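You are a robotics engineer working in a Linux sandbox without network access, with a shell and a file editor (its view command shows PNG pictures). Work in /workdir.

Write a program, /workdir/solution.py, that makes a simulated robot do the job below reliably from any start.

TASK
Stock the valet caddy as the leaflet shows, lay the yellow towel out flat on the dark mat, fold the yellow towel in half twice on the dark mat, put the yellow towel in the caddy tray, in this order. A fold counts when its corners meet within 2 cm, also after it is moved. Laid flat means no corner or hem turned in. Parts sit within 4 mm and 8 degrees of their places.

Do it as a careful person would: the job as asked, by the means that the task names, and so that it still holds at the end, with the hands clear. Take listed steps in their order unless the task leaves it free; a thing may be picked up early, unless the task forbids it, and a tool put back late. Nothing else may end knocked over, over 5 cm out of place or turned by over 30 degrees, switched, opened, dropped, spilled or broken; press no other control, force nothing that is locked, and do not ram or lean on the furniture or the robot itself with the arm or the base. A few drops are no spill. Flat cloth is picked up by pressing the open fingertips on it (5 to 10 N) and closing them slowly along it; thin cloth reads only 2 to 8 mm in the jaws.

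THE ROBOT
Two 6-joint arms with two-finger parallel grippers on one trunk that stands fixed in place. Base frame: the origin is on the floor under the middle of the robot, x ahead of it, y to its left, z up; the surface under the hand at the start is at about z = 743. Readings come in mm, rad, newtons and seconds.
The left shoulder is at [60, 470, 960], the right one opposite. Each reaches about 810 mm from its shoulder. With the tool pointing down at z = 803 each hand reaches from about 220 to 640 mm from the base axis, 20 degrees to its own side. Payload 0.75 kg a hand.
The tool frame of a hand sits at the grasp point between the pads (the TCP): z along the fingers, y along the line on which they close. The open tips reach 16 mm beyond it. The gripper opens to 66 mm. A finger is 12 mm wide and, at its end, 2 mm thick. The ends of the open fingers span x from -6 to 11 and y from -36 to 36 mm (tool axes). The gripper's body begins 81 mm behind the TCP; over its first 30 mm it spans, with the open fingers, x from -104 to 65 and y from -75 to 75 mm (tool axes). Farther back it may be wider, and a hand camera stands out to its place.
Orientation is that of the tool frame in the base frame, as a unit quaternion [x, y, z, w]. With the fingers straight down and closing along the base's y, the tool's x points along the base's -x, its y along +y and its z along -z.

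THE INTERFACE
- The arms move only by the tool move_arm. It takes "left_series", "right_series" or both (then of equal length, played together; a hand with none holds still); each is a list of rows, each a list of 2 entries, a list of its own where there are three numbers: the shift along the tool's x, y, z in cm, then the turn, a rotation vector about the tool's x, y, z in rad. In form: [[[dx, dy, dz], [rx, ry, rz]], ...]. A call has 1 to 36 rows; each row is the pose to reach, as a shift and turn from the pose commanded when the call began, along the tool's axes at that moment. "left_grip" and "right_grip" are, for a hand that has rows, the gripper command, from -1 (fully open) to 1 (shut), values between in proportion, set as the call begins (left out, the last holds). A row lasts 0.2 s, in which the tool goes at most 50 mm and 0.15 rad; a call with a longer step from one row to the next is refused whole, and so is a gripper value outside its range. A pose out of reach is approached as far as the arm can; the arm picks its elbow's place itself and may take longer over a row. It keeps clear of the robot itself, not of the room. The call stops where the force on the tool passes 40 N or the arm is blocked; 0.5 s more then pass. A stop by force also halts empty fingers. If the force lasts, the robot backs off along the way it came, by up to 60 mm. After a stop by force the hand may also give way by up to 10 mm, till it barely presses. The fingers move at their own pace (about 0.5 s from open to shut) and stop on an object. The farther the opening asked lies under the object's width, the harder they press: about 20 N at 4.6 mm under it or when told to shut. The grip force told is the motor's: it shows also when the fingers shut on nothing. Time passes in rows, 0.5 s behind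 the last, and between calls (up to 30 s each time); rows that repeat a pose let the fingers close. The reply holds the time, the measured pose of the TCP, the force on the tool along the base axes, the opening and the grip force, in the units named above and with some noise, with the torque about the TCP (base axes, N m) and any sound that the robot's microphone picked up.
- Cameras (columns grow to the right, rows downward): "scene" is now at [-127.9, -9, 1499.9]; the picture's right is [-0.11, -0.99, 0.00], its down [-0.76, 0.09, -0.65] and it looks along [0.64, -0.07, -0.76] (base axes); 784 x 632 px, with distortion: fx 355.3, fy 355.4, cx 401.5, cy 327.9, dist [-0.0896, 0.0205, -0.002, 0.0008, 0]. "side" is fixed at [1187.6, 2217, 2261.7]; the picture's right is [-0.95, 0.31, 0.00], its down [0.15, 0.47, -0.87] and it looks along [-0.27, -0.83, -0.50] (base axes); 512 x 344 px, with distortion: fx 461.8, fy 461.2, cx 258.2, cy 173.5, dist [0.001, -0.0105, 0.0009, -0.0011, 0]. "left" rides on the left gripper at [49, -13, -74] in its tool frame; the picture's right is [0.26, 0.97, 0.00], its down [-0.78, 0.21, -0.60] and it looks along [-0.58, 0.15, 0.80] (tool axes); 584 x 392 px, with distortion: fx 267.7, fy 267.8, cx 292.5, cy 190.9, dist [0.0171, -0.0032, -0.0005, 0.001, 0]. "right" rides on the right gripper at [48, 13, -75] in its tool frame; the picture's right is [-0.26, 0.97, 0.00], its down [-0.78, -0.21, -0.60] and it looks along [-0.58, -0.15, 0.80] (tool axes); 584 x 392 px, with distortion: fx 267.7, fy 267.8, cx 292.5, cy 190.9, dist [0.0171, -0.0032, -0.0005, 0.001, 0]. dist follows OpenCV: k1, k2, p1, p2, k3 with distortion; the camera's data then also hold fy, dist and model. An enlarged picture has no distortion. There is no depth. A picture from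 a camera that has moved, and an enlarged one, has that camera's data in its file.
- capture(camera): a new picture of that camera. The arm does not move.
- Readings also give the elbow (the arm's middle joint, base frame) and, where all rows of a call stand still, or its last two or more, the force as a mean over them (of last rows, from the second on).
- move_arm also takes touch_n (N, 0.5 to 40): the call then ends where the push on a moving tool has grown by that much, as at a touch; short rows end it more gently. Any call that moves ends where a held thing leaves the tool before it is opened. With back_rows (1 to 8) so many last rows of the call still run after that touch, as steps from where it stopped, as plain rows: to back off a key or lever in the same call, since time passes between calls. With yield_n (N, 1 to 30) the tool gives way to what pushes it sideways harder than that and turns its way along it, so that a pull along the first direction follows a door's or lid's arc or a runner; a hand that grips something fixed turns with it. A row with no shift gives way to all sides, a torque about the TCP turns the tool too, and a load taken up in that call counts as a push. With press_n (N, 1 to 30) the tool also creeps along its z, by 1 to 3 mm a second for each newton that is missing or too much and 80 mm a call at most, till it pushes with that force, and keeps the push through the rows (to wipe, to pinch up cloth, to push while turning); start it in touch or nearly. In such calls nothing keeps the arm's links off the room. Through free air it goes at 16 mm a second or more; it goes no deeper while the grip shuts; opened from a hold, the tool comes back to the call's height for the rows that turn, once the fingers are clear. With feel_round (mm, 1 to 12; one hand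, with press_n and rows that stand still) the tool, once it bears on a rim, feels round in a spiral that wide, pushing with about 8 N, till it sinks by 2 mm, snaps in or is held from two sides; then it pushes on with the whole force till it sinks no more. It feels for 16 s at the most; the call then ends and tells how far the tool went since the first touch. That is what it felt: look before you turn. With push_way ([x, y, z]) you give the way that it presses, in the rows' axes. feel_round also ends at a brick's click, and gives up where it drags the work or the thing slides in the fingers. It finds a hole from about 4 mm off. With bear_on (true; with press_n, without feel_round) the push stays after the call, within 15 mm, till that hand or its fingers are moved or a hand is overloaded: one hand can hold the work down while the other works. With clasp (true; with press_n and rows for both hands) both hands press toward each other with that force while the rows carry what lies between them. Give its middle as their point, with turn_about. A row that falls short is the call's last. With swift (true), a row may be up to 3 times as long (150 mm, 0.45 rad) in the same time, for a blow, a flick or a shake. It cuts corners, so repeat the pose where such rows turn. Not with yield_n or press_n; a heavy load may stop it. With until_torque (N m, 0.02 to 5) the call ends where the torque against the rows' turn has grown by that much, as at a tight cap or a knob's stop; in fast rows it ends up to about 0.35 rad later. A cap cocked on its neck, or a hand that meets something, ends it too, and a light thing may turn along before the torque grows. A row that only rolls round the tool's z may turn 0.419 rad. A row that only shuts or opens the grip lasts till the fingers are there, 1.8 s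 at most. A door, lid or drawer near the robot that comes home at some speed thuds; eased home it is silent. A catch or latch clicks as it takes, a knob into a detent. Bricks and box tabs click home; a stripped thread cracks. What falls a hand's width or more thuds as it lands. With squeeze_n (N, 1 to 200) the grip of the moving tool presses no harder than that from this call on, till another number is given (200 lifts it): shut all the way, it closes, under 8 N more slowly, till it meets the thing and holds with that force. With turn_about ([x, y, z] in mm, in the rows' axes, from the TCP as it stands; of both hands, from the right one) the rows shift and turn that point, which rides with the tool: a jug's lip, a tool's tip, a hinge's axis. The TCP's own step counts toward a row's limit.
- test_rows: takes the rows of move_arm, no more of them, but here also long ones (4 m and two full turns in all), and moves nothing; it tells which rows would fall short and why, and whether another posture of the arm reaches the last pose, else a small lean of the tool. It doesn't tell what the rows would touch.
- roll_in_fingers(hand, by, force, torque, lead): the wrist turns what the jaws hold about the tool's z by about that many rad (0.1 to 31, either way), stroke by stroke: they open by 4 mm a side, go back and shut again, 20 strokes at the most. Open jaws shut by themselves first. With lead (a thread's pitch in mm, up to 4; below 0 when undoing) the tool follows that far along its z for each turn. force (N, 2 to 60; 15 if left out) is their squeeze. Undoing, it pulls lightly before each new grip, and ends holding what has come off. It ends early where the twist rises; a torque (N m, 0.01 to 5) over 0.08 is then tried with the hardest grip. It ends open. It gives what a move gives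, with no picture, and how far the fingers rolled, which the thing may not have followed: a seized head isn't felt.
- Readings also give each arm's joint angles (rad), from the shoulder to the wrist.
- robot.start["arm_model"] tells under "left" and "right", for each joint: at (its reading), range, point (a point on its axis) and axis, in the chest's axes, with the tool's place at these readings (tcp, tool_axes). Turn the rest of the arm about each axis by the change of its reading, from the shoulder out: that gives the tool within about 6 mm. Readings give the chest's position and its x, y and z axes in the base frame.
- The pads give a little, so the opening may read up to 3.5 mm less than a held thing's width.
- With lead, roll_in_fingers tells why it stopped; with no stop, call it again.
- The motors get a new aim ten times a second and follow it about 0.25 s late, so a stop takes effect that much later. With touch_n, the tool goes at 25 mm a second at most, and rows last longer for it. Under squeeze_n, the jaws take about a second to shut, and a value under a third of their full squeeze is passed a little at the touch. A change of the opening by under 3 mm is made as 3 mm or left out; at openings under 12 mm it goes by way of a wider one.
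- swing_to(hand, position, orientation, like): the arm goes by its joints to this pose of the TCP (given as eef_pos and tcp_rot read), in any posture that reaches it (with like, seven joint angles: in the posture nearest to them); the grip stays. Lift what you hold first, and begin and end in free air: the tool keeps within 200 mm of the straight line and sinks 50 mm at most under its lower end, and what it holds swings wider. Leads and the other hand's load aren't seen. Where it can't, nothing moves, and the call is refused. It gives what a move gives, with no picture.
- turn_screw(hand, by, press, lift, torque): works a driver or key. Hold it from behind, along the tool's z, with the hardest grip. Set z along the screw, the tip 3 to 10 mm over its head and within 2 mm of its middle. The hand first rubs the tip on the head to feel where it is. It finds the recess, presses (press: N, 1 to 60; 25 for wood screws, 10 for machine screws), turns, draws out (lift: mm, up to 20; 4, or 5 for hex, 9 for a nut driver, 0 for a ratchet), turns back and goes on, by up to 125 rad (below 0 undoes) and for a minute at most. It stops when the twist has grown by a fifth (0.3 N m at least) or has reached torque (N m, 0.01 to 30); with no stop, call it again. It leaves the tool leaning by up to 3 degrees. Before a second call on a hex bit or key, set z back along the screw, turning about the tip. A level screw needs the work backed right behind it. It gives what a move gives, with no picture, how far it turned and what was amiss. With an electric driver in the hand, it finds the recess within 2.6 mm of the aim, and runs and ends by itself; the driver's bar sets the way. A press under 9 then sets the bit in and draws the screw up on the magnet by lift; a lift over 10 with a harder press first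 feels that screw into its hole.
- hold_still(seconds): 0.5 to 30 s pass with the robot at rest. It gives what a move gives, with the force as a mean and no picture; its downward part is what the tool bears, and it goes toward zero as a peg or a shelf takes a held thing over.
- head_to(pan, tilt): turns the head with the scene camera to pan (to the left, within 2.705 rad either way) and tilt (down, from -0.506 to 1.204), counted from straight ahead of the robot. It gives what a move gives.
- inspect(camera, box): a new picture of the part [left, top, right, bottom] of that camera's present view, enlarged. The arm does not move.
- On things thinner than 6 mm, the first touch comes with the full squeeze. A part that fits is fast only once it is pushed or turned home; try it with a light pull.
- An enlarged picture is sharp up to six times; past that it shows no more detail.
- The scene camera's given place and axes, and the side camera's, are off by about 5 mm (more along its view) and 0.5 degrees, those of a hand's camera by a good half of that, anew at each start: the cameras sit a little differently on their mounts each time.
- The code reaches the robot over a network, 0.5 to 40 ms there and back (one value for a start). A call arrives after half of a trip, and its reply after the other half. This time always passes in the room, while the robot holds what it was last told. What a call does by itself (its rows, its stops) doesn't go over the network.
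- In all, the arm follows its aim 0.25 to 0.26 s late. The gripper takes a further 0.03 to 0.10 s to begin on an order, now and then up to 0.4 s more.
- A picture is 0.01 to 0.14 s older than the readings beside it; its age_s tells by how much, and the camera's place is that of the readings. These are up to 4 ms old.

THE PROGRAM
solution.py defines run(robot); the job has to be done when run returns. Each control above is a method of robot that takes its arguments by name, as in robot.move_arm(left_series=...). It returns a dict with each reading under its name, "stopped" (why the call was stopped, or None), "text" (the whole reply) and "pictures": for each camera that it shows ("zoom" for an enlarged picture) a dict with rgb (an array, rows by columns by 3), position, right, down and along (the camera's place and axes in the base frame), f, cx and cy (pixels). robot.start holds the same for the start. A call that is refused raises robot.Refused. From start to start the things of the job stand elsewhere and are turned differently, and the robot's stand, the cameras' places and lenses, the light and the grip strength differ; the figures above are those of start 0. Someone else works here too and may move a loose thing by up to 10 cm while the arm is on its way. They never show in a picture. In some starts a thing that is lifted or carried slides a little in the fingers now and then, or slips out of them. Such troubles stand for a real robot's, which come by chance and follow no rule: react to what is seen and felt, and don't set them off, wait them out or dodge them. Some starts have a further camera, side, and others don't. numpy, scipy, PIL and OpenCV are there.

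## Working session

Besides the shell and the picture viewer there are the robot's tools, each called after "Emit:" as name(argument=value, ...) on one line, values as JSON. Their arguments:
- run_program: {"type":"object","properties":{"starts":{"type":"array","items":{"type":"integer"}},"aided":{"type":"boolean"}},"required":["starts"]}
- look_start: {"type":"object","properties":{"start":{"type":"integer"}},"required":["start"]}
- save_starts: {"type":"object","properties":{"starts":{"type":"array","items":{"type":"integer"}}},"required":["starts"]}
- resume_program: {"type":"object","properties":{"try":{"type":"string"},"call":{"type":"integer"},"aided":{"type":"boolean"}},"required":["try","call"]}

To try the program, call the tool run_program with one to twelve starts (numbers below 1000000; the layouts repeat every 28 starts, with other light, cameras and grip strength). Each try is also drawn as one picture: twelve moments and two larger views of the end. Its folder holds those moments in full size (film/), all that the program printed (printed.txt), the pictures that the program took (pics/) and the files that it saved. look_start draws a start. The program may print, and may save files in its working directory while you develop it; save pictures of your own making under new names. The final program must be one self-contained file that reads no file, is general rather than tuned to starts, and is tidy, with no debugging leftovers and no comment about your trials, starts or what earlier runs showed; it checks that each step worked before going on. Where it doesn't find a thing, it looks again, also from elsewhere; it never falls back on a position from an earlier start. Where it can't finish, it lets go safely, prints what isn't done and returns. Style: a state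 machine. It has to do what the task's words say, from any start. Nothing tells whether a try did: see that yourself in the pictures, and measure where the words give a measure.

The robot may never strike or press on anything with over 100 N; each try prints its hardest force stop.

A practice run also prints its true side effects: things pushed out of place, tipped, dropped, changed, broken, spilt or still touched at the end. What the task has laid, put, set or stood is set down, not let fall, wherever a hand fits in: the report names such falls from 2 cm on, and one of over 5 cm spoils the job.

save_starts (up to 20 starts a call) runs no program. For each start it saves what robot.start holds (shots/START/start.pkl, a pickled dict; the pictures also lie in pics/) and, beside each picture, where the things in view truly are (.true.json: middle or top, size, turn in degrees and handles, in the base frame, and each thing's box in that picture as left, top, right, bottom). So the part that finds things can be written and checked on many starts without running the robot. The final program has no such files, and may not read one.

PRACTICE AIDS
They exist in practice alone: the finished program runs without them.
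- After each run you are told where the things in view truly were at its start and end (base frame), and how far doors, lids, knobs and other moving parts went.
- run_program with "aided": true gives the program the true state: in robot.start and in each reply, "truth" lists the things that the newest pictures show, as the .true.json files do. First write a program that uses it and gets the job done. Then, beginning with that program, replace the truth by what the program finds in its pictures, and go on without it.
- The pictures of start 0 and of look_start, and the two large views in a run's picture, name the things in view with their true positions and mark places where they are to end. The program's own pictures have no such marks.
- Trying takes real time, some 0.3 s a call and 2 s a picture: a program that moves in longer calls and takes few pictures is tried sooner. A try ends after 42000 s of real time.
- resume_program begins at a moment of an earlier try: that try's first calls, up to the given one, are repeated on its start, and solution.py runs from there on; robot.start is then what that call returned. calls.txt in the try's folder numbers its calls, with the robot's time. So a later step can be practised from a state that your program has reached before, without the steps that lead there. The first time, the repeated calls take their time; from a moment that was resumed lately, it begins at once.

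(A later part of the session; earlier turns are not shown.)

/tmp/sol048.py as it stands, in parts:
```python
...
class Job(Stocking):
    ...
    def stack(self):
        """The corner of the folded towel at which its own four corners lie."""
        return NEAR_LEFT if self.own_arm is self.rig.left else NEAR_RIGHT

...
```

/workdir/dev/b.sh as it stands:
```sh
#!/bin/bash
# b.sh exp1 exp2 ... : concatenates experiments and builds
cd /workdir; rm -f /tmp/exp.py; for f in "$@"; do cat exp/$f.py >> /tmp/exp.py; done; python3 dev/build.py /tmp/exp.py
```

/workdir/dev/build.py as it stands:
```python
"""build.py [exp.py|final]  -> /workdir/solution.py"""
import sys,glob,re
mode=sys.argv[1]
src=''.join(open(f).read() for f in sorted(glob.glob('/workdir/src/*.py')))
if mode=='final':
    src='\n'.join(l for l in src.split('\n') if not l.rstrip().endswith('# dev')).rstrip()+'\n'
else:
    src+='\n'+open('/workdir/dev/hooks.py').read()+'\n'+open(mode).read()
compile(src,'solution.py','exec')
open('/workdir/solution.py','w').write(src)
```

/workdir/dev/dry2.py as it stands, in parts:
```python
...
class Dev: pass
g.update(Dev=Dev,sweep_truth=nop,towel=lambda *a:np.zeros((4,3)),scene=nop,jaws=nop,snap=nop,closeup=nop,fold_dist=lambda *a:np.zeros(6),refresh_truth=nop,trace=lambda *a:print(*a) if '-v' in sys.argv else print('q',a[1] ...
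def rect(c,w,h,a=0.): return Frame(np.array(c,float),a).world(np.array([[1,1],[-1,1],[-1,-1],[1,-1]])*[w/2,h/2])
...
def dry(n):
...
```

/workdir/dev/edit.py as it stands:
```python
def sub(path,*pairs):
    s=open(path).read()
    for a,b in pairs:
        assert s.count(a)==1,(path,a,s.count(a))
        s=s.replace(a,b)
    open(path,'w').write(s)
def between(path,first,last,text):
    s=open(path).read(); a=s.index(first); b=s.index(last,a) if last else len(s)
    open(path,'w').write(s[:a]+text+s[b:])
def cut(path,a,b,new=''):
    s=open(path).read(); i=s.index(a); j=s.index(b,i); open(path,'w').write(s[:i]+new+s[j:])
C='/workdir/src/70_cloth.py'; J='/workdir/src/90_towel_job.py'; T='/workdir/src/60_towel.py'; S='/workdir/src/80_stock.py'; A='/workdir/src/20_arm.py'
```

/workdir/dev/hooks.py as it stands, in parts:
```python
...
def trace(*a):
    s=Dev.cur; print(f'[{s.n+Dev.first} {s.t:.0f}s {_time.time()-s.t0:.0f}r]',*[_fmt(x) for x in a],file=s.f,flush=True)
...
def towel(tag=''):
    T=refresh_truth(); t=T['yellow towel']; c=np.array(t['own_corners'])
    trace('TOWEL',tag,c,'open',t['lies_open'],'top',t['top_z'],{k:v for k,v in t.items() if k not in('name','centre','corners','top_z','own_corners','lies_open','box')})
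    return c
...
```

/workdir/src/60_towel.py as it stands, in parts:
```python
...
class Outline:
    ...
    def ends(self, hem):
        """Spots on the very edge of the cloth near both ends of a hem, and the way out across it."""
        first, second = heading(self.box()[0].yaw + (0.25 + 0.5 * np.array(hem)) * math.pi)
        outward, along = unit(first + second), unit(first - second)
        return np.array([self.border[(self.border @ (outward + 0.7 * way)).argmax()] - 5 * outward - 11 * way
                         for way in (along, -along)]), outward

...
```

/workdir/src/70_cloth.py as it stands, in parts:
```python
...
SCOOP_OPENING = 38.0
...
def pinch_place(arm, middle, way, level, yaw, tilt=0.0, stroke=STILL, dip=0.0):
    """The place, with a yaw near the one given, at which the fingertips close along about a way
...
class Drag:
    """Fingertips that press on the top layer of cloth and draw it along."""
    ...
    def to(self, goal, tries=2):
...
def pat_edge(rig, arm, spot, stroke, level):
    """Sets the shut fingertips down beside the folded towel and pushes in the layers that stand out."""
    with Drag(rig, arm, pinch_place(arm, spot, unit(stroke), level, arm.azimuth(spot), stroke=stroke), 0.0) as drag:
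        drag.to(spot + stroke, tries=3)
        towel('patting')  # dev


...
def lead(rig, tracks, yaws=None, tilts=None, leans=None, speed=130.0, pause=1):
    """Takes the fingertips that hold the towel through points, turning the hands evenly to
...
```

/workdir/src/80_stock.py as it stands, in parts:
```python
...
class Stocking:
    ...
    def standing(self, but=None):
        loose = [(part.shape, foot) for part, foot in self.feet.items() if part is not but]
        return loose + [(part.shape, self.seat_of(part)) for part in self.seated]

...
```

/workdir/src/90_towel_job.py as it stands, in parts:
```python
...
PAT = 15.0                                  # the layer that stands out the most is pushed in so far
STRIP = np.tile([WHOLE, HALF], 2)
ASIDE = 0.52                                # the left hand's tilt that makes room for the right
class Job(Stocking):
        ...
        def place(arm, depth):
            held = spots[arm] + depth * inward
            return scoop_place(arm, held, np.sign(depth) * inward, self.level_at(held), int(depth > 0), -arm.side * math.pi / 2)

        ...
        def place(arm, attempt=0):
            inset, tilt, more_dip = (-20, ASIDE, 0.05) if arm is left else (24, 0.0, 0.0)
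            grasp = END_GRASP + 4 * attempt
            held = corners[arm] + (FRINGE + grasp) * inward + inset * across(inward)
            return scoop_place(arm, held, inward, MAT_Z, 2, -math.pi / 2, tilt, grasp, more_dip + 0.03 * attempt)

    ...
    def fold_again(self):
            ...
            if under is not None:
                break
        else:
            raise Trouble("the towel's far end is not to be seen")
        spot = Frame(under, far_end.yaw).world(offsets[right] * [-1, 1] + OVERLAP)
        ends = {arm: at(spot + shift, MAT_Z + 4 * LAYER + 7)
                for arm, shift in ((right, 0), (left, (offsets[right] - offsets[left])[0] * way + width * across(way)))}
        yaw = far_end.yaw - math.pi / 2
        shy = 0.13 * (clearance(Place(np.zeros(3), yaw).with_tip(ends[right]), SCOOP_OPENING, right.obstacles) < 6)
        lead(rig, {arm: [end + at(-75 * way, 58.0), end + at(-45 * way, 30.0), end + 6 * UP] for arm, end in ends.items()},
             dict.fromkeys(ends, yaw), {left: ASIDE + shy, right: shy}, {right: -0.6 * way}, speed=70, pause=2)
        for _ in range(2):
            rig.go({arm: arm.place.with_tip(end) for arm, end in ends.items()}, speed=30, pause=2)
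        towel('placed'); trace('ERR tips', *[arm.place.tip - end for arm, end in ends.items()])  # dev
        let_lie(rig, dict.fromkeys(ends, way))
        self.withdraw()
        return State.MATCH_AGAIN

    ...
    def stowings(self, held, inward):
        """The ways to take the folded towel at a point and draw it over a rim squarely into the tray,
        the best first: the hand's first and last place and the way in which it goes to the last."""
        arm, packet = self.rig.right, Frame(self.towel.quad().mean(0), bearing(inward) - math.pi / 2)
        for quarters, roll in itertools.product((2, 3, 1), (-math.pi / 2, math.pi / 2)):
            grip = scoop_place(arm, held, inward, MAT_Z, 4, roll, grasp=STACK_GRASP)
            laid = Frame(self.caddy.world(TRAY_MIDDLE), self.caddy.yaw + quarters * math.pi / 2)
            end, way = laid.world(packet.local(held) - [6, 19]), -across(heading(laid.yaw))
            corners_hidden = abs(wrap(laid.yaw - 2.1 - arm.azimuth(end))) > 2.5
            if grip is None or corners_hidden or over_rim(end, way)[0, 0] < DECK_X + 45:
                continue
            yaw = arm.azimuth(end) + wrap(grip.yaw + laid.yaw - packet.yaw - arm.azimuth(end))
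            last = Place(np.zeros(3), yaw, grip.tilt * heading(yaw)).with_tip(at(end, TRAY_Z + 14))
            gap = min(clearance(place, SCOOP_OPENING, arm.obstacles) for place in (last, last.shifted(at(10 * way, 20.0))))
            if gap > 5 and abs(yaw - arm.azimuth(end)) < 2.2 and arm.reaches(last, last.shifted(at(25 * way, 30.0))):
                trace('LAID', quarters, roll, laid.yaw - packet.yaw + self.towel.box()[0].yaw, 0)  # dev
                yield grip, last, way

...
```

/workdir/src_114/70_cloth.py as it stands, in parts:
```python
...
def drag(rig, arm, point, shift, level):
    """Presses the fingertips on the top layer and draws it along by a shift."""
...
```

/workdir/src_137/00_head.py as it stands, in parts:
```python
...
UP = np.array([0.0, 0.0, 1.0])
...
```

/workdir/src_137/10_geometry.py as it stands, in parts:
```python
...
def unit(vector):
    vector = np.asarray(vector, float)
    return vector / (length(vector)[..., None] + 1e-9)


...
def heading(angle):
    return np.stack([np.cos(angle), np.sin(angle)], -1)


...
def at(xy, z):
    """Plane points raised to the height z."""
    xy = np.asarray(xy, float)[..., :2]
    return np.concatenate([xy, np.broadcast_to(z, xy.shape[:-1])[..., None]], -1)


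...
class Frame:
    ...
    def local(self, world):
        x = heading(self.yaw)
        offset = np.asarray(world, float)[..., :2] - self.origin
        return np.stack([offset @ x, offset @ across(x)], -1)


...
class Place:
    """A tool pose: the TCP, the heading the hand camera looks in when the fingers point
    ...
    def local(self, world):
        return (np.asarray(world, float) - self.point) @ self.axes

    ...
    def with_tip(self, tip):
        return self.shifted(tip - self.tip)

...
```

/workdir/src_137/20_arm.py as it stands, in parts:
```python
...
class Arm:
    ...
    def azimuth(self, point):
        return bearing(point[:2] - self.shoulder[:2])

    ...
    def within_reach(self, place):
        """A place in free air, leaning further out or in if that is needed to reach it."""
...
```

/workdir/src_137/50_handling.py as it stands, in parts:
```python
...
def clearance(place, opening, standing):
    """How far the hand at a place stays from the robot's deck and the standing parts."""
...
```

```bash
cd /workdir; cat > /tmp/e1.py <<'EOF'
import sys; sys.path.insert(0,'dev')
from edit import *
sub(J,
("""        shy = 0.13 * (clearance(Place(np.zeros(3), yaw).with_tip(ends[right]), SCOOP_OPENING, right.obstacles) < 6)
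        lead(rig, {arm: [end + at(-75 * way, 58.0), end + at(-45 * way, 30.0), end + 6 * UP] for arm, end in ends.items()},
             dict.fromkeys(ends, yaw), {left: ASIDE + shy, right: shy}, {right: -0.6 * way}, speed=70, pause=2)
""",
"""        shy = max((0.0, 0.07, 0.14, 0.21, 0.28), key=lambda tilt: min(8.0, clearance(
            Place(np.zeros(3), yaw, tilt * heading(yaw) - 0.6 * way).with_tip(ends[right]), SCOOP_OPENING, right.obstacles)))
        trace('shy', shy)  # dev
        lead(rig, {arm: [end + at(-75 * way, 58.0), end + at(-45 * way, 30.0), end + 6 * UP] for arm, end in ends.items()},
             dict.fromkeys(ends, yaw), {left: ASIDE + shy, right: shy}, {right: -0.6 * way}, speed=70, pause=2)
"""),
("""        for quarters, roll in itertools.product((2, 3, 1), (-math.pi / 2, math.pi / 2)):
""","""        for quarters, roll, offset in itertools.product((2, 3, 1), (-math.pi / 2, math.pi / 2), TRAY_OFFSETS):
"""),
("packet.local(held) - [6, 19])","packet.local(held) - offset)"),
("""STRIP = np.tile""","""TRAY_OFFSETS = [(6, 19), (6, 15), (3, 13), (0, 11)]     # the folded towel lies so far off the middle, toward its creases
STRIP = np.tile"""),
)
sub(C,
("""    with Drag(rig, arm, pinch_place(arm, spot, unit(stroke), level, arm.azimuth(spot), stroke=stroke), 0.0) as drag:
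        drag.to(spot + stroke, tries=3)
        towel('patting')  # dev
""","""    place = pinch_place(arm, spot, unit(stroke), level, arm.azimuth(spot), stroke=stroke)
    if place:
        with Drag(rig, arm, place, 0.0) as drag:
            drag.to(spot + stroke, tries=3)
            towel('patting')  # dev
"""))
EOF
python3 /tmp/e1.py; sed -i "s/trace('LAID', quarters, roll, laid.yaw - packet.yaw + self.towel.box()\[0\].yaw, 0)/trace('LAID', quarters, roll, laid.yaw - packet.yaw + self.towel.box()[0].yaw, 0, offset[1])/" src/90_towel_job.py
sed -i "s/print('q',a\[1\],round(a\[2\]),end=' ')/print('q',a[1],round(a[2]),a[5],end=' ')/; s/else print('s',end='') if a\[0\]=='smoothing'/else print('shy',a[1],end=' ') if a[0]=='shy' else print('s',end='') if a[0]=='smoothing'/" dev/dry2.py
dev/b.sh full; cd dev; (timeout 280 python3 dry2.py -f 25 16 13 > /tmp/a.txt 2>&1 &  timeout 280 python3 dry2.py -f 22 9 26 > /tmp/b.txt 2>&1; wait); cat /tmp/a.txt /tmp/b.txt
```

```text
B B shy 0.21 25 [435.0, 40.0] FOLD_AGAIN Trouble('the right hand has no room') [('fold_again', 359), ('lead', 282)]
B B shy 0.07 sq 2 2 15 16 [435.0, 40.0] ok 7 [428.   0.] {'O': 0.73, 'A': 0.59}
     ('parts', 'FOLD_AGAIN') (2, ('right', [421.0, -133.0, 758.0], -1.57, [-0.45, 0.06]))
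     ('parts', 'MATCH_AGAIN') (8, ('right', [440.0, -165.0, 750.0], 0.0, [0.5, 0.0]))
     ('parts', 'STOW') (11, ('right', [404.0, -405.0, 782.0], 0.12, [0.0, -0.0]))
B B shy 0.0 sq 2 2 15 13 [435.0, -60.0] ok 7 [428. -19.] {'O': 0.92, 'A': 0.55}
     ('parts', 'STOW') (11, ('right', [357.0, -492.0, 781.0], 0.1, [-0.0, -0.0]))
B B shy 0.0 sq 2 -2 15 22 [385.0, 40.0] ok 7 [419.   0.] {'O': 0.73, 'A': 0.55}
     ('parts', 'STOW') (10, ('right', [378.0, -374.0, 782.0], -1.47, [0.0, -0.0]))
B B shy 0.14 9 [435.0, 40.0] FOLD_AGAIN Trouble('the right hand has no room') [('fold_again', 359), ('lead', 282)]
B B shy 0.0 sq 3 -2 19 26 [435.0, 40.0] ok 7 [428.   0.] {'O': 0.73, 'A': 0.55}
```

```bash
cd /workdir; grep -n "def clearance" -A22 src/*.py; cat > /tmp/dbg.py <<'EOF'
import sys,os; sys.path.insert(0,'/workdir/dev'); os.chdir('/workdir/dev')
import dry2, lib, numpy as np, inspect
cl=lib.clearance
def c2(place,w,obs):
    v=cl(place,w,obs)
    st=[f.function for f in inspect.stack()[:6]]
    if 'fold_again' in st and 'lead' in st and v<25: print(np.round(place.tip),np.round(place.lean,2),round(v))
    return v
lib.clearance=c2
for n in (25,9):
    j=dry2.dry(n); print([(p.name if hasattr(p,'name') else p, np.round(f)) for p,f in j.standing()])
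EOF
python3 /tmp/dbg.py -f
```

```text
src/50_handling.py:19:def clearance(place, opening, standing):
src/50_handling.py-20-    """How far the hand at a place stays from the robot's deck and the standing parts."""
src/50_handling.py-21-    points, body = place.world(hand_points(opening)), place.world(BODY_POINTS)
src/50_handling.py-22-    gaps = [np.maximum(body[:, 0] - DECK_X, body[:, 2] - DECK_Z) - 10]
src/50_handling.py-23-    for shape, foot in standing:
src/50_handling.py-24-        apart, above = length(points[:, :2] - foot[:2]), points[:, 2] - foot[2]
src/50_handling.py-25-        gaps += [np.maximum(apart - shape.radius, above - shape.height + shape.cap),
src/50_handling.py-26-                 np.maximum(apart - shape.top_radius, above - shape.height)]
src/50_handling.py-27-    return np.concatenate(gaps).min()
src/50_handling.py-28-
src/50_handling.py-29-
src/50_handling.py-30-@dataclass
src/50_handling.py-31-class Load:
src/50_handling.py-32-    """How an upright part sits in the fingers: its foot in the tool's axes, and how far the
src/50_handling.py-33-    tool leans along its heading."""
src/50_handling.py-34-    part: Part
src/50_handling.py-35-    foot: np.ndarray
src/50_handling.py-36-    pitch: float
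src/50_handling.py-37-
src/50_handling.py-38-    @classmethod
src/50_handling.py-39-    def planned(cls, part, pitch):
src/50_handling.py-40-        return cls(part, part.shape.grip * np.array([math.sin(pitch), 0.0, math.cos(pitch)]), pitch)
src/50_handling.py-41-
B B shy 0.21 [ 356. -123.  806.] [-0.25  0.04] 18
[ 366. -123.  797.] [-0.31 -0.  ] 7
[ 376. -123.  788.] [-0.37 -0.05] 1
[ 387. -123.  782.] [-0.43 -0.09] -2
[ 399. -123.  776.] [-0.45 -0.09] 1
[ 410. -123.  770.] [-0.4  -0.03] -8
[ 421. -123.  764.] [-0.35  0.03] -5
25 [435.0, 40.0] FOLD_AGAIN Trouble('the right hand has no room') [('fold_again', 359), ('lead', 282)]
[(Shape(height=120.0, radius=21.0, top_radius=12.3, shoulder=88.0, cap=16.0, grip=66.0), array([ 473., -227.,  748.])), (Shape(height=120.0, radius=21.0, top_radius=12.3, shoulder=88.0, cap=16.0, grip=66.0), array([ 539., -241.,  748.])), (Shape(height=120.0, radius=21.0, top_radius=12.3, shoulder=88.0, cap=16.0, grip=66.0), array([ 606., -255.,  748.])), (Shape(height=85.0, radius=12.0, top_radius=12.0, shoulder=85.0, cap=0.0, grip=65.0), array([ 452., -283.,  748.])), (Shape(height=85.0, radius=12.0, top_radius=12.0, shoulder=85.0, cap=0.0, grip=65.0), array([ 502., -294.,  748.])), (Shape(height=85.0, radius=12.0, top_radius=12.0, shoulder=85.0, cap=0.0, grip=65.0), array([ 552., -304.,  748.])), (Shape(height=85.0, radius=12.0, top_radius=12.0, shoulder=85.0, cap=0.0, grip=65.0), array([ 602., -315.,  748.]))]
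B B shy 0.14 [ 387. -125.  782.] [-0.43 -0.04] 24
[ 399. -125.  776.] [-0.45 -0.04] 13
[ 410. -125.  770.] [-0.43 -0.  ] 4
[ 421. -125.  764.] [-0.38  0.07] -4
9 [435.0, 40.0] FOLD_AGAIN Trouble('the right hand has no room') [('fold_again', 359), ('lead', 282)]
[(Shape(height=120.0, radius=21.0, top_radius=12.3, shoulder=88.0, cap=16.0, grip=66.0), array([ 541., -246.,  748.])), (Shape(height=120.0, radius=21.0, top_radius=12.3, shoulder=88.0, cap=16.0, grip=66.0), array([ 579., -302.,  748.])), (Shape(height=120.0, radius=21.0, top_radius=12.3, shoulder=88.0, cap=16.0, grip=66.0), array([ 617., -359.,  748.])), (Shape(height=85.0, radius=12.0, top_radius=12.0, shoulder=85.0, cap=0.0, grip=65.0), array([ 487., -272.,  748.])), (Shape(height=85.0, radius=12.0, top_radius=12.0, shoulder=85.0, cap=0.0, grip=65.0), array([ 516., -314.,  748.])), (Shape(height=85.0, radius=12.0, top_radius=12.0, shoulder=85.0, cap=0.0, grip=65.0), array([ 544., -356.,  748.])), (Shape(height=85.0, radius=12.0, top_radius=12.0, shoulder=85.0, cap=0.0, grip=65.0), array([ 573., -399.,  748.]))]
```

```bash
cd /workdir; cat > /tmp/e1.py <<'EOF'
import sys; sys.path.insert(0,'dev')
from edit import *
sub(J,
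("""        shy = max((0.0, 0.07, 0.14, 0.21, 0.28), key=lambda tilt: min(8.0, clearance(
            Place(np.zeros(3), yaw, tilt * heading(yaw) - 0.6 * way).with_tip(ends[right]), SCOOP_OPENING, right.obstacles)))
        trace('shy', shy)  # dev
""",
"""
        def room(leans):
            place = Place(np.zeros(3), yaw, leans[1] * heading(yaw) - leans[0] * way).with_tip(ends[right])
            return min(7.0, clearance(right.within_reach(place).with_tip(ends[right]), SCOOP_OPENING, right.obstacles))

        pitch, shy = max(itertools.product((0.6, 0.4, 0.2, 0.0), (0.0, 0.07, 0.14)), key=room)
        trace('shy', (pitch, shy))  # dev
"""),
("{right: -0.6 * way}, speed=70","{right: -pitch * way}, speed=70"))
EOF
python3 /tmp/e1.py; dev/b.sh full; cd dev; (timeout 280 python3 dry2.py -f 25 16 11 23 > /tmp/a.txt 2>&1 &  timeout 280 python3 dry2.py -f 9 6 19 3 > /tmp/b.txt 2>&1; wait); cat /tmp/a.txt /tmp/b.txt
```

```text
B B shy (0.0, 0.14) sq 2 2 15 25 [435.0, 40.0] ok 7 [428.    21.87] {'O': 0.7, 'A': 0.66}
     ('parts', 'FOLD_AGAIN') (9, ('right', [421.0, -123.0, 758.0], -1.57, [0.0, -0.14]))
     ('parts', 'MATCH_AGAIN') (7, ('right', [432.0, -137.0, 755.0], 1.11, [-0.05, -0.2]))
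     ('parts', 'STOW') (11, ('right', [517.0, -377.0, 781.0], -0.21, [0.0, 0.0]))
B B shy (0.4, 0.07) sq 2 2 15 16 [435.0, 40.0] ok 7 [428.   0.] {'O': 0.73, 'A': 0.59}
     ('parts', 'FOLD_AGAIN') (8, ('right', [376.0, -133.0, 788.0], -1.57, [-0.25, 0.04]))
     ('parts', 'MATCH_AGAIN') (8, ('right', [440.0, -165.0, 750.0], 0.0, [0.5, 0.0]))
     ('parts', 'STOW') (11, ('right', [404.0, -405.0, 782.0], 0.12, [0.0, -0.0]))
B B shy (0.6, 0.0) sq 2 2 15 11 [435.0, 40.0] ok 7 [428.   0.] {'O': 0.73, 'A': 0.55}
     ('parts', 'STOW') (11, ('right', [426.0, -435.0, 782.0], 0.03, [0.0, 0.0]))
B B shy (0.2, 0.14) sq 2 2 15 23 [435.0, 40.0] ok 7 [428.     6.13] {'O': 0.7, 'A': 0.66}
     ('parts', 'MATCH_ONCE') (7, ('right', [555.0, -106.0, 751.0], 2.62, [0.3, 0.3]))
     ('parts', 'MATCH_AGAIN') (9, ('right', [440.0, -154.0, 749.0], 0.0, [0.35, 0.0]))
     ('parts', 'STOW') (11, ('right', [485.0, -393.0, 781.0], 0.35, [0.0, 0.0]))
B B shy (0.2, 0.0) sq 2 -2 15 9 [435.0, 40.0] ok 7 [428.     3.11] {'O': 0.73, 'A': 0.55}
     ('parts', 'FOLD_AGAIN') (6, ('right', [425.0, -125.0, 767.0], -1.57, [-0.2, -0.0]))
     ('parts', 'MATCH_AGAIN') (8, ('right', [441.0, -156.0, 747.0], 0.0, [0.15, 0.0]))
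     ('parts', 'STOW') (10, ('right', [468.0, -384.0, 782.0], 2.16, [-0.0, 0.0]))
B B shy (0.6, 0.0) sq 2 -2 15 6 [435.0, 40.0] ok 7 [428.   0.] {'O': 0.73, 'A': 0.55}
     ('parts', 'STOW') (10, ('right', [459.0, -409.0, 782.0], 1.94, [-0.0, 0.0]))
B B shy (0.6, 0.0) sq 2 -2 15 19 [435.0, -10.0] ok 7 [428.   0.] {'O': 0.92, 'A': 0.55}
     ('parts', 'STOW') (10, ('right', [405.0, -402.0, 782.0], -1.61, [0.0, -0.0]))
B B shy (0.6, 0.0) sq 3 2 19 3 [385.0, -10.0] ok 7 [419.   0.] {'O': 0.92, 'A': 0.55}
```

```bash
cd /workdir; rm -rf src_137; cp -r src src_137; dev/b.sh full
```

```text
(no output)
```

Emit:
run_program(starts=[421,424,425,426,428,430,431,433,436,439,444,445], aided=true)

```text
start 421: the program ran to its end; ended at 1179 s after 774 calls; force stops 0; side effects: none; picture: runs/137_start421/film.png
truly, at the start (base frame, mm): valet caddy middle [439.0, -522.0, 760.0], turned 40.0 degrees; glass cleaner bottle middle [367.0, 435.0, 800.0], turned 121.0 degrees; wax bottle middle [318.0, 204.0, 800.0], turned -105.0 degrees; wheel cleaner bottle middle [328.0, 309.0, 800.0], turned -101.0 degrees; touch-up paint stick middle [248.0, 214.0, 782.0], turned -25.0 degrees; lacquer stick middle [327.0, 373.0, 782.0], turned 0.0 degrees; door seal stick middle [234.0, 355.0, 782.0], turned 169.0 degrees; lock oil stick middle [272.0, 308.0, 782.0], turned 165.0 degrees; yellow towel middle [555.0, 270.0, 762.0], its own corners [[553.0, 299.0, 741.0], [642.0, 264.0, 749.0], [637.0, 253.0, 774.0], [411.0, 285.0, 743.0]], 24% lying open; dark mat top [435.0, -60.0, 743.0], turned -90.0 degrees; caddy tray top [477.0, -567.0, 744.0], turned 40.0 degrees
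truly, at the end (base frame, mm): valet caddy middle [440.0, -521.0, 760.0], turned 40.0 degrees; glass cleaner bottle middle [305.0, -467.0, 808.0], turned 3.0 degrees; wax bottle middle [358.0, -425.0, 808.0], turned 104.0 degrees; wheel cleaner bottle middle [411.0, -380.0, 808.0], turned 62.0 degrees; touch-up paint stick middle [337.0, -518.0, 790.0], turned 52.0 degrees; lacquer stick middle [376.0, -486.0, 790.0], turned -159.0 degrees; door seal stick middle [416.0, -453.0, 790.0], turned -114.0 degrees; lock oil stick middle [454.0, -419.0, 790.0], turned -110.0 degrees; yellow towel middle [474.0, -564.0, 750.0], its own corners [[461.0, -666.0, 761.0], [468.0, -656.0, 745.0], [456.0, -651.0, 745.0], [462.0, -670.0, 750.0]], 26% lying open; dark mat top [435.0, -60.0, 743.0], turned -90.0 degrees; caddy tray top [478.0, -567.0, 744.0], turned 40.0 degrees

start 424: the program ran to its end; ended at 1262 s after 808 calls; force stops 0; side effects: none; picture: runs/137_start424/film.png
truly, at the start (base frame, mm): valet caddy middle [420.0, -564.0, 760.0], turned -47.0 degrees; glass cleaner bottle middle [329.0, 307.0, 800.0], turned -85.0 degrees; wax bottle middle [303.0, 135.0, 800.0], turned -50.0 degrees; wheel cleaner bottle middle [309.0, 224.0, 800.0], turned -102.0 degrees; touch-up paint stick middle [435.0, 355.0, 782.0], turned 176.0 degrees; lacquer stick middle [310.0, 398.0, 782.0], turned 10.0 degrees; door seal stick middle [240.0, 232.0, 782.0], turned -13.0 degrees; lock oil stick middle [396.0, 410.0, 782.0], turned -148.0 degrees; yellow towel middle [501.0, 238.0, 758.0], its own corners [[481.0, 268.0, 742.0], [577.0, 173.0, 762.0], [555.0, 165.0, 769.0], [373.0, 314.0, 741.0]], 31% lying open; dark mat top [435.0,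 -110.0, 743.0], turned -90.0 degrees; caddy tray top [377.0, -605.0, 744.0], turned -47.0 degrees
truly, at the end (base frame, mm): valet caddy middle [421.0, -565.0, 760.0], turned -47.0 degrees; glass cleaner bottle middle [466.0, -427.0, 808.0], turned 162.0 degrees; wax bottle middle [513.0, -477.0, 808.0], turned 139.0 degrees; wheel cleaner bottle middle [561.0, -527.0, 808.0], turned -154.0 degrees; touch-up paint stick middle [418.0, -463.0, 790.0], turned 104.0 degrees; lacquer stick middle [453.0, -499.0, 790.0], turned -53.0 degrees; door seal stick middle [487.0, -536.0, 790.0], turned -19.0 degrees; lock oil stick middle [523.0, -574.0, 790.0], turned -179.0 degrees; yellow towel middle [369.0, -611.0, 749.0], its own corners [[275.0, -603.0, 753.0], [269.0, -615.0, 745.0], [262.0, -612.0, 747.0], [265.0, -609.0, 750.0]], 26% lying open; dark mat top [435.0, -110.0, 743.0], turned -90.0 degrees; caddy tray top [378.0, -606.0, 744.0], turned -47.0 degrees

start 425: the program ran to its end; ended at 1084 s after 670 calls; force stops 0; side effects: none; picture: runs/137_start425/film.png
truly, at the start (base frame, mm): valet caddy middle [531.0, -583.0, 760.0], turned -31.0 degrees; glass cleaner bottle middle [467.0, 308.0, 800.0], turned -119.0 degrees; wax bottle middle [324.0, 342.0, 800.0], turned -11.0 degrees; wheel cleaner bottle middle [360.0, 181.0, 800.0], turned 109.0 degrees; touch-up paint stick middle [394.0, 265.0, 782.0], turned -8.0 degrees; lacquer stick middle [330.0, 115.0, 782.0], turned 87.0 degrees; door seal stick middle [343.0, 266.0, 782.0], turned 169.0 degrees; lock oil stick middle [389.0, 118.0, 782.0], turned 159.0 degrees; yellow towel middle [602.0, 248.0, 759.0], its own corners [[578.0, 275.0, 741.0], [691.0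, 199.0, 759.0], [647.0, 211.0, 779.0], [491.0, 319.0, 748.0]], 28% lying open; dark mat top [485.0, -160.0, 743.0], turned -90.0 degrees; caddy tray top [501.0, -634.0, 744.0], turned -31.0 degrees; valet leaflet middle [856.0, -301.0, 873.0], turned -90.0 degrees
truly, at the end (base frame, mm): valet caddy middle [531.0, -583.0, 760.0], turned -31.0 degrees; glass cleaner bottle middle [536.0, -439.0, 808.0], turned 128.0 degrees; wax bottle middle [596.0, -474.0, 808.0], turned -110.0 degrees; wheel cleaner bottle middle [653.0, -509.0, 808.0], turned 166.0 degrees; touch-up paint stick middle [499.0, -486.0, 790.0], turned -87.0 degrees; lacquer stick middle [544.0, -510.0, 790.0], turned 49.0 degrees; door seal stick middle [588.0, -537.0, 790.0], turned 112.0 degrees; lock oil stick middle [632.0, -563.0, 790.0], turned 147.0 degrees; yellow towel middle [447.0, -15.0, 757.0], its own corners [[581.0, -12.0, 746.0], [446.0, -56.0, 766.0], [429.0, -74.0, 744.0], [569.0, 10.0, 744.0]], 24% lying open; dark mat top [485.0, -160.0, 743.0], turned -90.0 degrees; caddy tray top [501.0, -634.0, 744.0], turned -31.0 degrees
DOUBLE: the fingers did not catch the towel
FOLD_AGAIN: the towel's far end is not to be seen

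start 426: the program ran to its end; ended at 1222 s after 795 calls; force stops 1, the hardest at 40 N; side effects: none; picture: runs/137_start426/film.png
truly, at the start (base frame, mm): valet caddy middle [467.0, -399.0, 760.0], turned -69.0 degrees; glass cleaner bottle middle [425.0, 508.0, 800.0], turned -137.0 degrees; wax bottle middle [380.0, 303.0, 800.0], turned -114.0 degrees; wheel cleaner bottle middle [337.0, 534.0, 800.0], turned 111.0 degrees; touch-up paint stick middle [298.0, 329.0, 782.0], turned 84.0 degrees; lacquer stick middle [251.0, 454.0, 782.0], turned -164.0 degrees; door seal stick middle [250.0, 288.0, 782.0], turned 157.0 degrees; lock oil stick middle [332.0, 416.0, 782.0], turned 85.0 degrees; yellow towel middle [593.0, 409.0, 760.0], its own corners [[589.0, 421.0, 743.0], [666.0, 361.0, 750.0], [615.0, 404.0, 771.0], [452.0, 466.0, 741.0]], 27% lying open; dark mat top [435.0, 40.0, 743.0], turned -90.0 degrees; caddy tray top [411.0, -420.0, 744.0], turned -69.0 degrees
truly, at the end (base frame, mm): valet caddy middle [467.0, -401.0, 760.0], turned -69.0 degrees; glass cleaner bottle middle [560.0, -292.0, 808.0], turned -53.0 degrees; wax bottle middle [585.0, -355.0, 808.0], turned 160.0 degrees; wheel cleaner bottle middle [609.0, -418.0, 808.0], turned 44.0 degrees; touch-up paint stick middle [502.0, -305.0, 790.0], turned 32.0 degrees; lacquer stick middle [522.0, -353.0, 790.0], turned 161.0 degrees; door seal stick middle [541.0, -400.0, 790.0], turned 172.0 degrees; lock oil stick middle [558.0, -447.0, 790.0], turned 33.0 degrees; yellow towel middle [405.0, -432.0, 749.0], its own corners [[307.0, -405.0, 756.0], [314.0, -401.0, 745.0], [307.0, -422.0, 745.0], [302.0, -408.0, 759.0]], 25% lying open; dark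 mat top [435.0, 40.0, 743.0], turned -90.0 degrees; caddy tray top [412.0, -423.0, 744.0], turned -69.0 degrees

start 428: the program ran to its end; ended at 1106 s after 696 calls; force stops 0; side effects: none; picture: runs/137_start428/film.png
truly, at the start (base frame, mm): valet caddy middle [418.0, -484.0, 760.0], turned 16.0 degrees; glass cleaner bottle middle [352.0, 355.0, 800.0], turned -101.0 degrees; wax bottle middle [267.0, 320.0, 800.0], turned 60.0 degrees; wheel cleaner bottle middle [342.0, 247.0, 800.0], turned -127.0 degrees; touch-up paint stick middle [411.0, 451.0, 782.0], turned -54.0 degrees; lacquer stick middle [260.0, 202.0, 782.0], turned -94.0 degrees; door seal stick middle [275.0, 434.0, 782.0], turned -127.0 degrees; lock oil stick middle [251.0, 258.0, 782.0], turned -72.0 degrees; yellow towel middle [545.0, 288.0, 758.0], its own corners [[516.0, 324.0, 747.0], [651.0, 238.0, 764.0], [570.0, 306.0, 780.0], [425.0, 338.0, 741.0]], 27% lying open; dark mat top [435.0, -60.0, 743.0], turned -90.0 degrees; caddy tray top [434.0, -541.0, 744.0], turned 16.0 degrees
truly, at the end (base frame, mm): valet caddy middle [418.0, -484.0, 760.0], turned 16.0 degrees; glass cleaner bottle middle [317.0, -381.0, 808.0], turned 172.0 degrees; wax bottle middle [382.0, -361.0, 808.0], turned 64.0 degrees; wheel cleaner bottle middle [449.0, -343.0, 808.0], turned -112.0 degrees; touch-up paint stick middle [325.0, -441.0, 790.0], turned -116.0 degrees; lacquer stick middle [375.0, -425.0, 790.0], turned -48.0 degrees; door seal stick middle [423.0, -411.0, 790.0], turned -175.0 degrees; lock oil stick middle [472.0, -398.0, 790.0], turned -5.0 degrees; yellow towel middle [374.0, -104.0, 749.0], its own corners [[319.0, -48.0, 763.0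], [455.0, -176.0, 744.0], [460.0, -186.0, 744.0], [457.0, -183.0, 754.0]], 26% lying open; dark mat top [435.0, -60.0, 743.0], turned -90.0 degrees; caddy tray top [434.0, -541.0, 744.0], turned 16.0 degrees; valet leaflet middle [786.0, -292.0, 873.0], turned -99.0 degrees
MATCH_AGAIN: the second fold is not even

start 430: the program ran to its end; ended at 1111 s after 711 calls; force stops 0; side effects: none; picture: runs/137_start430/film.png
truly, at the start (base frame, mm): valet caddy middle [502.0, -479.0, 760.0], turned -169.0 degrees; glass cleaner bottle middle [393.0, 438.0, 800.0], turned -73.0 degrees; wax bottle middle [359.0, 197.0, 800.0], turned -104.0 degrees; wheel cleaner bottle middle [327.0, 273.0, 800.0], turned -110.0 degrees; touch-up paint stick middle [303.0, 379.0, 782.0], turned -118.0 degrees; lacquer stick middle [279.0, 164.0, 782.0], turned 142.0 degrees; door seal stick middle [555.0, 165.0, 782.0], turned 46.0 degrees; lock oil stick middle [241.0, 288.0, 782.0], turned -48.0 degrees; yellow towel middle [543.0, 358.0, 758.0], its own corners [[552.0, 365.0, 742.0], [621.0, 284.0, 762.0], [581.0, 283.0, 757.0], [409.0, 425.0, 741.0]], 30% lying open; dark mat top [435.0, -60.0, 743.0], turned -90.0 degrees; caddy tray top [491.0, -421.0, 744.0], turned -169.0 degrees
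truly, at the end (base frame, mm): valet caddy middle [502.0, -479.0, 760.0], turned -169.0 degrees; glass cleaner bottle middle [592.0, -592.0, 808.0], turned 27.0 degrees; wax bottle middle [525.0, -604.0, 808.0], turned 44.0 degrees; wheel cleaner bottle middle [458.0, -616.0, 808.0], turned 135.0 degrees; touch-up paint stick middle [590.0, -532.0, 790.0], turned 11.0 degrees; lacquer stick middle [540.0, -542.0, 790.0], turned -4.0 degrees; door seal stick middle [490.0, -552.0, 790.0], turned -95.0 degrees; lock oil stick middle [441.0, -560.0, 790.0], turned -134.0 degrees; yellow towel middle [460.0, -384.0, 764.0], its own corners [[528.0, -339.0, 745.0], [490.0, -331.0, 746.0], [432.0, -368.0, 745.0], [393.0, -290.0, 749.0]], 24% lying open; dark mat top [435.0, -60.0, 743.0], turned -90.0 degrees; caddy tray top [491.0, -421.0, 744.0], turned -169.0 degrees
CHECK_TRAY: the towel does not lie folded in the tray

start 431: the program ran to its end; ended at 1230 s after 727 calls; force stops 0; side effects: none; picture: runs/137_start431/film.png
truly, at the start (base frame, mm): valet caddy middle [420.0, -424.0, 760.0], turned 2.0 degrees; glass cleaner bottle middle [310.0, 481.0, 800.0], turned 83.0 degrees; wax bottle middle [337.0, 301.0, 800.0], turned -98.0 degrees; wheel cleaner bottle middle [327.0, 362.0, 800.0], turned -5.0 degrees; touch-up paint stick middle [391.0, 547.0, 782.0], turned -110.0 degrees; lacquer stick middle [249.0, 292.0, 782.0], turned 141.0 degrees; door seal stick middle [284.0, 423.0, 782.0], turned -159.0 degrees; lock oil stick middle [241.0, 368.0, 782.0], turned 156.0 degrees; yellow towel middle [559.0, 409.0, 760.0], its own corners [[542.0, 449.0, 748.0], [644.0, 395.0, 741.0], [564.0, 388.0, 791.0], [449.0,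 488.0, 741.0]], 27% lying open; dark mat top [435.0, 40.0, 743.0], turned -90.0 degrees; caddy tray top [422.0, -483.0, 744.0], turned 2.0 degrees
truly, at the end (base frame, mm): valet caddy middle [420.0, -424.0, 760.0], turned 2.0 degrees; glass cleaner bottle middle [346.0, -300.0, 808.0], turned -52.0 degrees; wax bottle middle [414.0, -297.0, 808.0], turned 44.0 degrees; wheel cleaner bottle middle [483.0, -296.0, 808.0], turned 33.0 degrees; touch-up paint stick middle [341.0, -359.0, 790.0], turned 155.0 degrees; lacquer stick middle [391.0, -356.0, 790.0], turned -171.0 degrees; door seal stick middle [442.0, -355.0, 790.0], turned -1.0 degrees; lock oil stick middle [494.0, -353.0, 790.0], turned -143.0 degrees; yellow towel middle [432.0, 3.0, 745.0], its own corners [[318.0, 157.0, 749.0], [296.0, -148.0, 753.0], [584.0, -152.0, 754.0], [576.0, 158.0, 744.0]], 92% lying open; dark mat top [435.0, 40.0, 743.0], turned -90.0 degrees; caddy tray top [422.0, -483.0, 744.0], turned 2.0 degrees

start 433: the program ran to its end; ended at 1139 s after 714 calls; force stops 0; side effects: none; picture: runs/137_start433/film.png
truly, at the start (base frame, mm): valet caddy middle [350.0, -482.0, 760.0], turned 6.0 degrees; glass cleaner bottle middle [272.0, 342.0, 800.0], turned -94.0 degrees; wax bottle middle [360.0, 210.0, 800.0], turned 155.0 degrees; wheel cleaner bottle middle [410.0, 448.0, 800.0], turned 47.0 degrees; touch-up paint stick middle [240.0, 403.0, 782.0], turned 166.0 degrees; lacquer stick middle [335.0, 344.0, 782.0], turned -30.0 degrees; door seal stick middle [299.0, 216.0, 782.0], turned 44.0 degrees; lock oil stick middle [335.0, 411.0, 782.0], turned 80.0 degrees; yellow towel middle [571.0, 299.0, 755.0], its own corners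 [[570.0, 306.0, 741.0], [650.0, 271.0, 741.0], [536.0, 232.0, 763.0], [431.0, 387.0, 741.0]], 31% lying open; dark mat top [435.0, -60.0, 743.0], turned -90.0 degrees; caddy tray top [356.0, -541.0, 744.0], turned 6.0 degrees
truly, at the end (base frame, mm): valet caddy middle [350.0, -482.0, 760.0], turned 6.0 degrees; glass cleaner bottle middle [270.0, -364.0, 808.0], turned -177.0 degrees; wax bottle middle [335.0, -356.0, 808.0], turned 84.0 degrees; wheel cleaner bottle middle [403.0, -349.0, 808.0], turned 85.0 degrees; touch-up paint stick middle [266.0, -422.0, 790.0], turned 177.0 degrees; lacquer stick middle [318.0, -417.0, 790.0], turned -30.0 degrees; door seal stick middle [368.0, -411.0, 790.0], turned 66.0 degrees; lock oil stick middle [418.0, -406.0, 790.0], turned 110.0 degrees; yellow towel middle [378.0, -588.0, 761.0], its own corners [[311.0, -614.0, 755.0], [315.0, -645.0, 763.0], [388.0, -632.0, 745.0], [391.0, -714.0, 741.0]], 27% lying open; dark mat top [435.0, -60.0, 743.0], turned -90.0 degrees; caddy tray top [356.0, -541.0, 744.0], turned 6.0 degrees
CHECK_TRAY: the towel does not lie folded in the tray

start 436: the program ran to its end; ended at 1232 s after 789 calls; force stops 1, the hardest at 40 N; side effects: none; picture: runs/137_start436/film.png
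truly, at the start (base frame, mm): valet caddy middle [397.0, -395.0, 760.0], turned 7.0 degrees; glass cleaner bottle middle [378.0, 518.0, 800.0], turned -16.0 degrees; wax bottle middle [248.0, 299.0, 800.0], turned -114.0 degrees; wheel cleaner bottle middle [346.0, 345.0, 800.0], turned -91.0 degrees; touch-up paint stick middle [412.0, 302.0, 782.0], turned -93.0 degrees; lacquer stick middle [311.0, 466.0, 782.0], turned -4.0 degrees; door seal stick middle [314.0, 421.0, 782.0], turned 164.0 degrees; lock oil stick middle [254.0, 441.0, 782.0], turned 134.0 degrees; yellow towel middle [534.0, 409.0, 758.0], its own corners [[505.0, 413.0, 741.0], [608.0, 319.0, 742.0], [596.0, 358.0, 744.0], [392.0, 442.0, 741.0]], 28% lying open; dark mat top [435.0, 40.0, 743.0], turned -90.0 degrees; caddy tray top [404.0, -454.0, 744.0], turned 7.0 degrees; valet leaflet middle [759.0, -71.0, 873.0], turned -93.0 degrees
truly, at the end (base frame, mm): valet caddy middle [398.0, -395.0, 760.0], turned 7.0 degrees; glass cleaner bottle middle [314.0, -277.0, 808.0], turned -122.0 degrees; wax bottle middle [381.0, -269.0, 808.0], turned -156.0 degrees; wheel cleaner bottle middle [450.0, -261.0, 808.0], turned -30.0 degrees; touch-up paint stick middle [314.0, -337.0, 790.0], turned -104.0 degrees; lacquer stick middle [363.0, -330.0, 790.0], turned -37.0 degrees; door seal stick middle [414.0, -324.0, 790.0], turned 16.0 degrees; lock oil stick middle [465.0, -317.0, 790.0], turned 149.0 degrees; yellow towel middle [417.0, -450.0, 750.0], its own corners [[359.0, -528.0, 754.0], [369.0, -516.0, 745.0], [364.0, -525.0, 745.0], [362.0, -530.0, 746.0]], 25% lying open; dark mat top [435.0, 40.0, 743.0], turned -90.0 degrees; caddy tray top [405.0, -454.0, 744.0], turned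 7.0 degrees

start 439: the program ran to its end; ended at 1221 s after 778 calls; force stops 0; side effects: none; picture: runs/137_start439/film.png
truly, at the start (base frame, mm): valet caddy middle [394.0, -407.0, 760.0], turned 88.0 degrees; glass cleaner bottle middle [368.0, 267.0, 800.0], turned -125.0 degrees; wax bottle middle [517.0, 468.0, 800.0], turned -104.0 degrees; wheel cleaner bottle middle [398.0, 511.0, 800.0], turned -166.0 degrees; touch-up paint stick middle [316.0, 440.0, 782.0], turned 60.0 degrees; lacquer stick middle [269.0, 238.0, 782.0], turned -70.0 degrees; door seal stick middle [329.0, 363.0, 782.0], turned -35.0 degrees; lock oil stick middle [248.0, 300.0, 782.0], turned -169.0 degrees; yellow towel middle [554.0, 319.0, 761.0], its own corners [[557.0, 332.0, 741.0], [646.0, 289.0, 757.0], [552.0, 248.0, 761.0], [417.0, 368.0, 741.0]], 29% lying open; dark mat top [435.0, -10.0, 743.0], turned -90.0 degrees; caddy tray top [453.0, -408.0, 744.0], turned 88.0 degrees
truly, at the end (base frame, mm): valet caddy middle [394.0, -406.0, 760.0], turned 89.0 degrees; glass cleaner bottle middle [266.0, -471.0, 808.0], turned -158.0 degrees; wax bottle middle [266.0, -402.0, 808.0], turned 153.0 degrees; wheel cleaner bottle middle [269.0, -335.0, 808.0], turned -2.0 degrees; touch-up paint stick middle [323.0, -481.0, 790.0], turned -109.0 degrees; lacquer stick middle [325.0, -429.0, 790.0], turned -151.0 degrees; door seal stick middle [326.0, -379.0, 790.0], turned -113.0 degrees; lock oil stick middle [327.0, -328.0, 790.0], turned -47.0 degrees; yellow towel middle [449.0, -399.0, 750.0], its own corners [[518.0, -461.0, 757.0], [513.0, -465.0, 745.0], [528.0, -443.0, 745.0], [527.0, -462.0, 745.0]], 24% lying open; dark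 mat top [435.0, -10.0, 743.0], turned -90.0 degrees; caddy tray top [453.0, -408.0, 744.0], turned 89.0 degrees; valet leaflet middle [805.0, -171.0, 873.0], turned -91.0 degrees

start 444: the program ran to its end; ended at 1303 s after 821 calls; force stops 0; side effects: none; picture: runs/137_start444/film.png
truly, at the start (base frame, mm): valet caddy middle [471.0, -518.0, 760.0], turned -72.0 degrees; glass cleaner bottle middle [307.0, 288.0, 800.0], turned -118.0 degrees; wax bottle middle [401.0, 147.0, 800.0], turned -83.0 degrees; wheel cleaner bottle middle [386.0, 245.0, 800.0], turned -98.0 degrees; touch-up paint stick middle [372.0, 318.0, 782.0], turned -20.0 degrees; lacquer stick middle [301.0, 156.0, 782.0], turned 11.0 degrees; door seal stick middle [318.0, 346.0, 782.0], turned 81.0 degrees; lock oil stick middle [413.0, 392.0, 782.0], turned -115.0 degrees; yellow towel middle [612.0, 221.0, 757.0], its own corners [[591.0, 235.0, 741.0], [705.0, 181.0, 765.0], [676.0, 187.0, 782.0], [463.0, 279.0, 741.0]], 32% lying open; dark mat top [485.0, -110.0, 743.0], turned -90.0 degrees; caddy tray top [414.0, -536.0, 744.0], turned -72.0 degrees
truly, at the end (base frame, mm): valet caddy middle [471.0, -518.0, 760.0], turned -72.0 degrees; glass cleaner bottle middle [571.0, -414.0, 808.0], turned 35.0 degrees; wax bottle middle [592.0, -479.0, 808.0], turned -170.0 degrees; wheel cleaner bottle middle [611.0, -544.0, 808.0], turned 114.0 degrees; yellow towel middle [395.0, -537.0, 750.0], its own corners [[298.0, -498.0, 768.0], [308.0, -496.0, 745.0], [306.0, -518.0, 745.0], [306.0, -517.0, 761.0]], 25% lying open; dark mat top [485.0, -110.0, 743.0], turned -90.0 degrees
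CHECK_TRAY: the towel's corners lie too far apart

start 445: the program ran to its end; ended at 1351 s after 855 calls; force stops 0; side effects: none; picture: runs/137_start445/film.png
truly, at the start (base frame, mm): valet caddy middle [513.0, -365.0, 760.0], turned -12.0 degrees; glass cleaner bottle middle [269.0, 479.0, 800.0], turned -76.0 degrees; wax bottle middle [342.0, 296.0, 800.0], turned -97.0 degrees; wheel cleaner bottle middle [330.0, 376.0, 800.0], turned -14.0 degrees; touch-up paint stick middle [415.0, 500.0, 782.0], turned -47.0 degrees; lacquer stick middle [256.0, 340.0, 782.0], turned -54.0 degrees; door seal stick middle [331.0, 453.0, 782.0], turned 34.0 degrees; lock oil stick middle [273.0, 421.0, 782.0], turned -161.0 degrees; yellow towel middle [552.0, 447.0, 755.0], its own corners [[557.0, 467.0, 741.0], [617.0, 397.0, 741.0], [540.0, 395.0, 753.0], [470.0, 579.0, 741.0]], 29% lying open; dark mat top [435.0, 40.0, 743.0], turned -90.0 degrees; caddy tray top [501.0, -423.0, 744.0], turned -12.0 degrees
truly, at the end (base frame, mm): valet caddy middle [513.0, -365.0, 760.0], turned -12.0 degrees; glass cleaner bottle middle [472.0, -228.0, 808.0], turned -122.0 degrees; wax bottle middle [538.0, -241.0, 808.0], turned 67.0 degrees; wheel cleaner bottle middle [605.0, -254.0, 808.0], turned 35.0 degrees; touch-up paint stick middle [451.0, -283.0, 790.0], turned -147.0 degrees; lacquer stick middle [503.0, -293.0, 790.0], turned -27.0 degrees; door seal stick middle [551.0, -304.0, 790.0], turned -10.0 degrees; lock oil stick middle [602.0, -313.0, 790.0], turned 109.0 degrees; yellow towel middle [502.0, -428.0, 749.0], its own corners [[413.0, -482.0, 754.0], [430.0, -477.0, 745.0], [419.0, -485.0, 745.0], [416.0, -483.0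, 745.0]], 24% lying open; dark mat top [435.0, 40.0, 743.0], turned -90.0 degrees; caddy tray top [501.0, -423.0, 744.0], turned -12.0 degrees
CHECK_TRAY: the towel's corners lie too far apart
```

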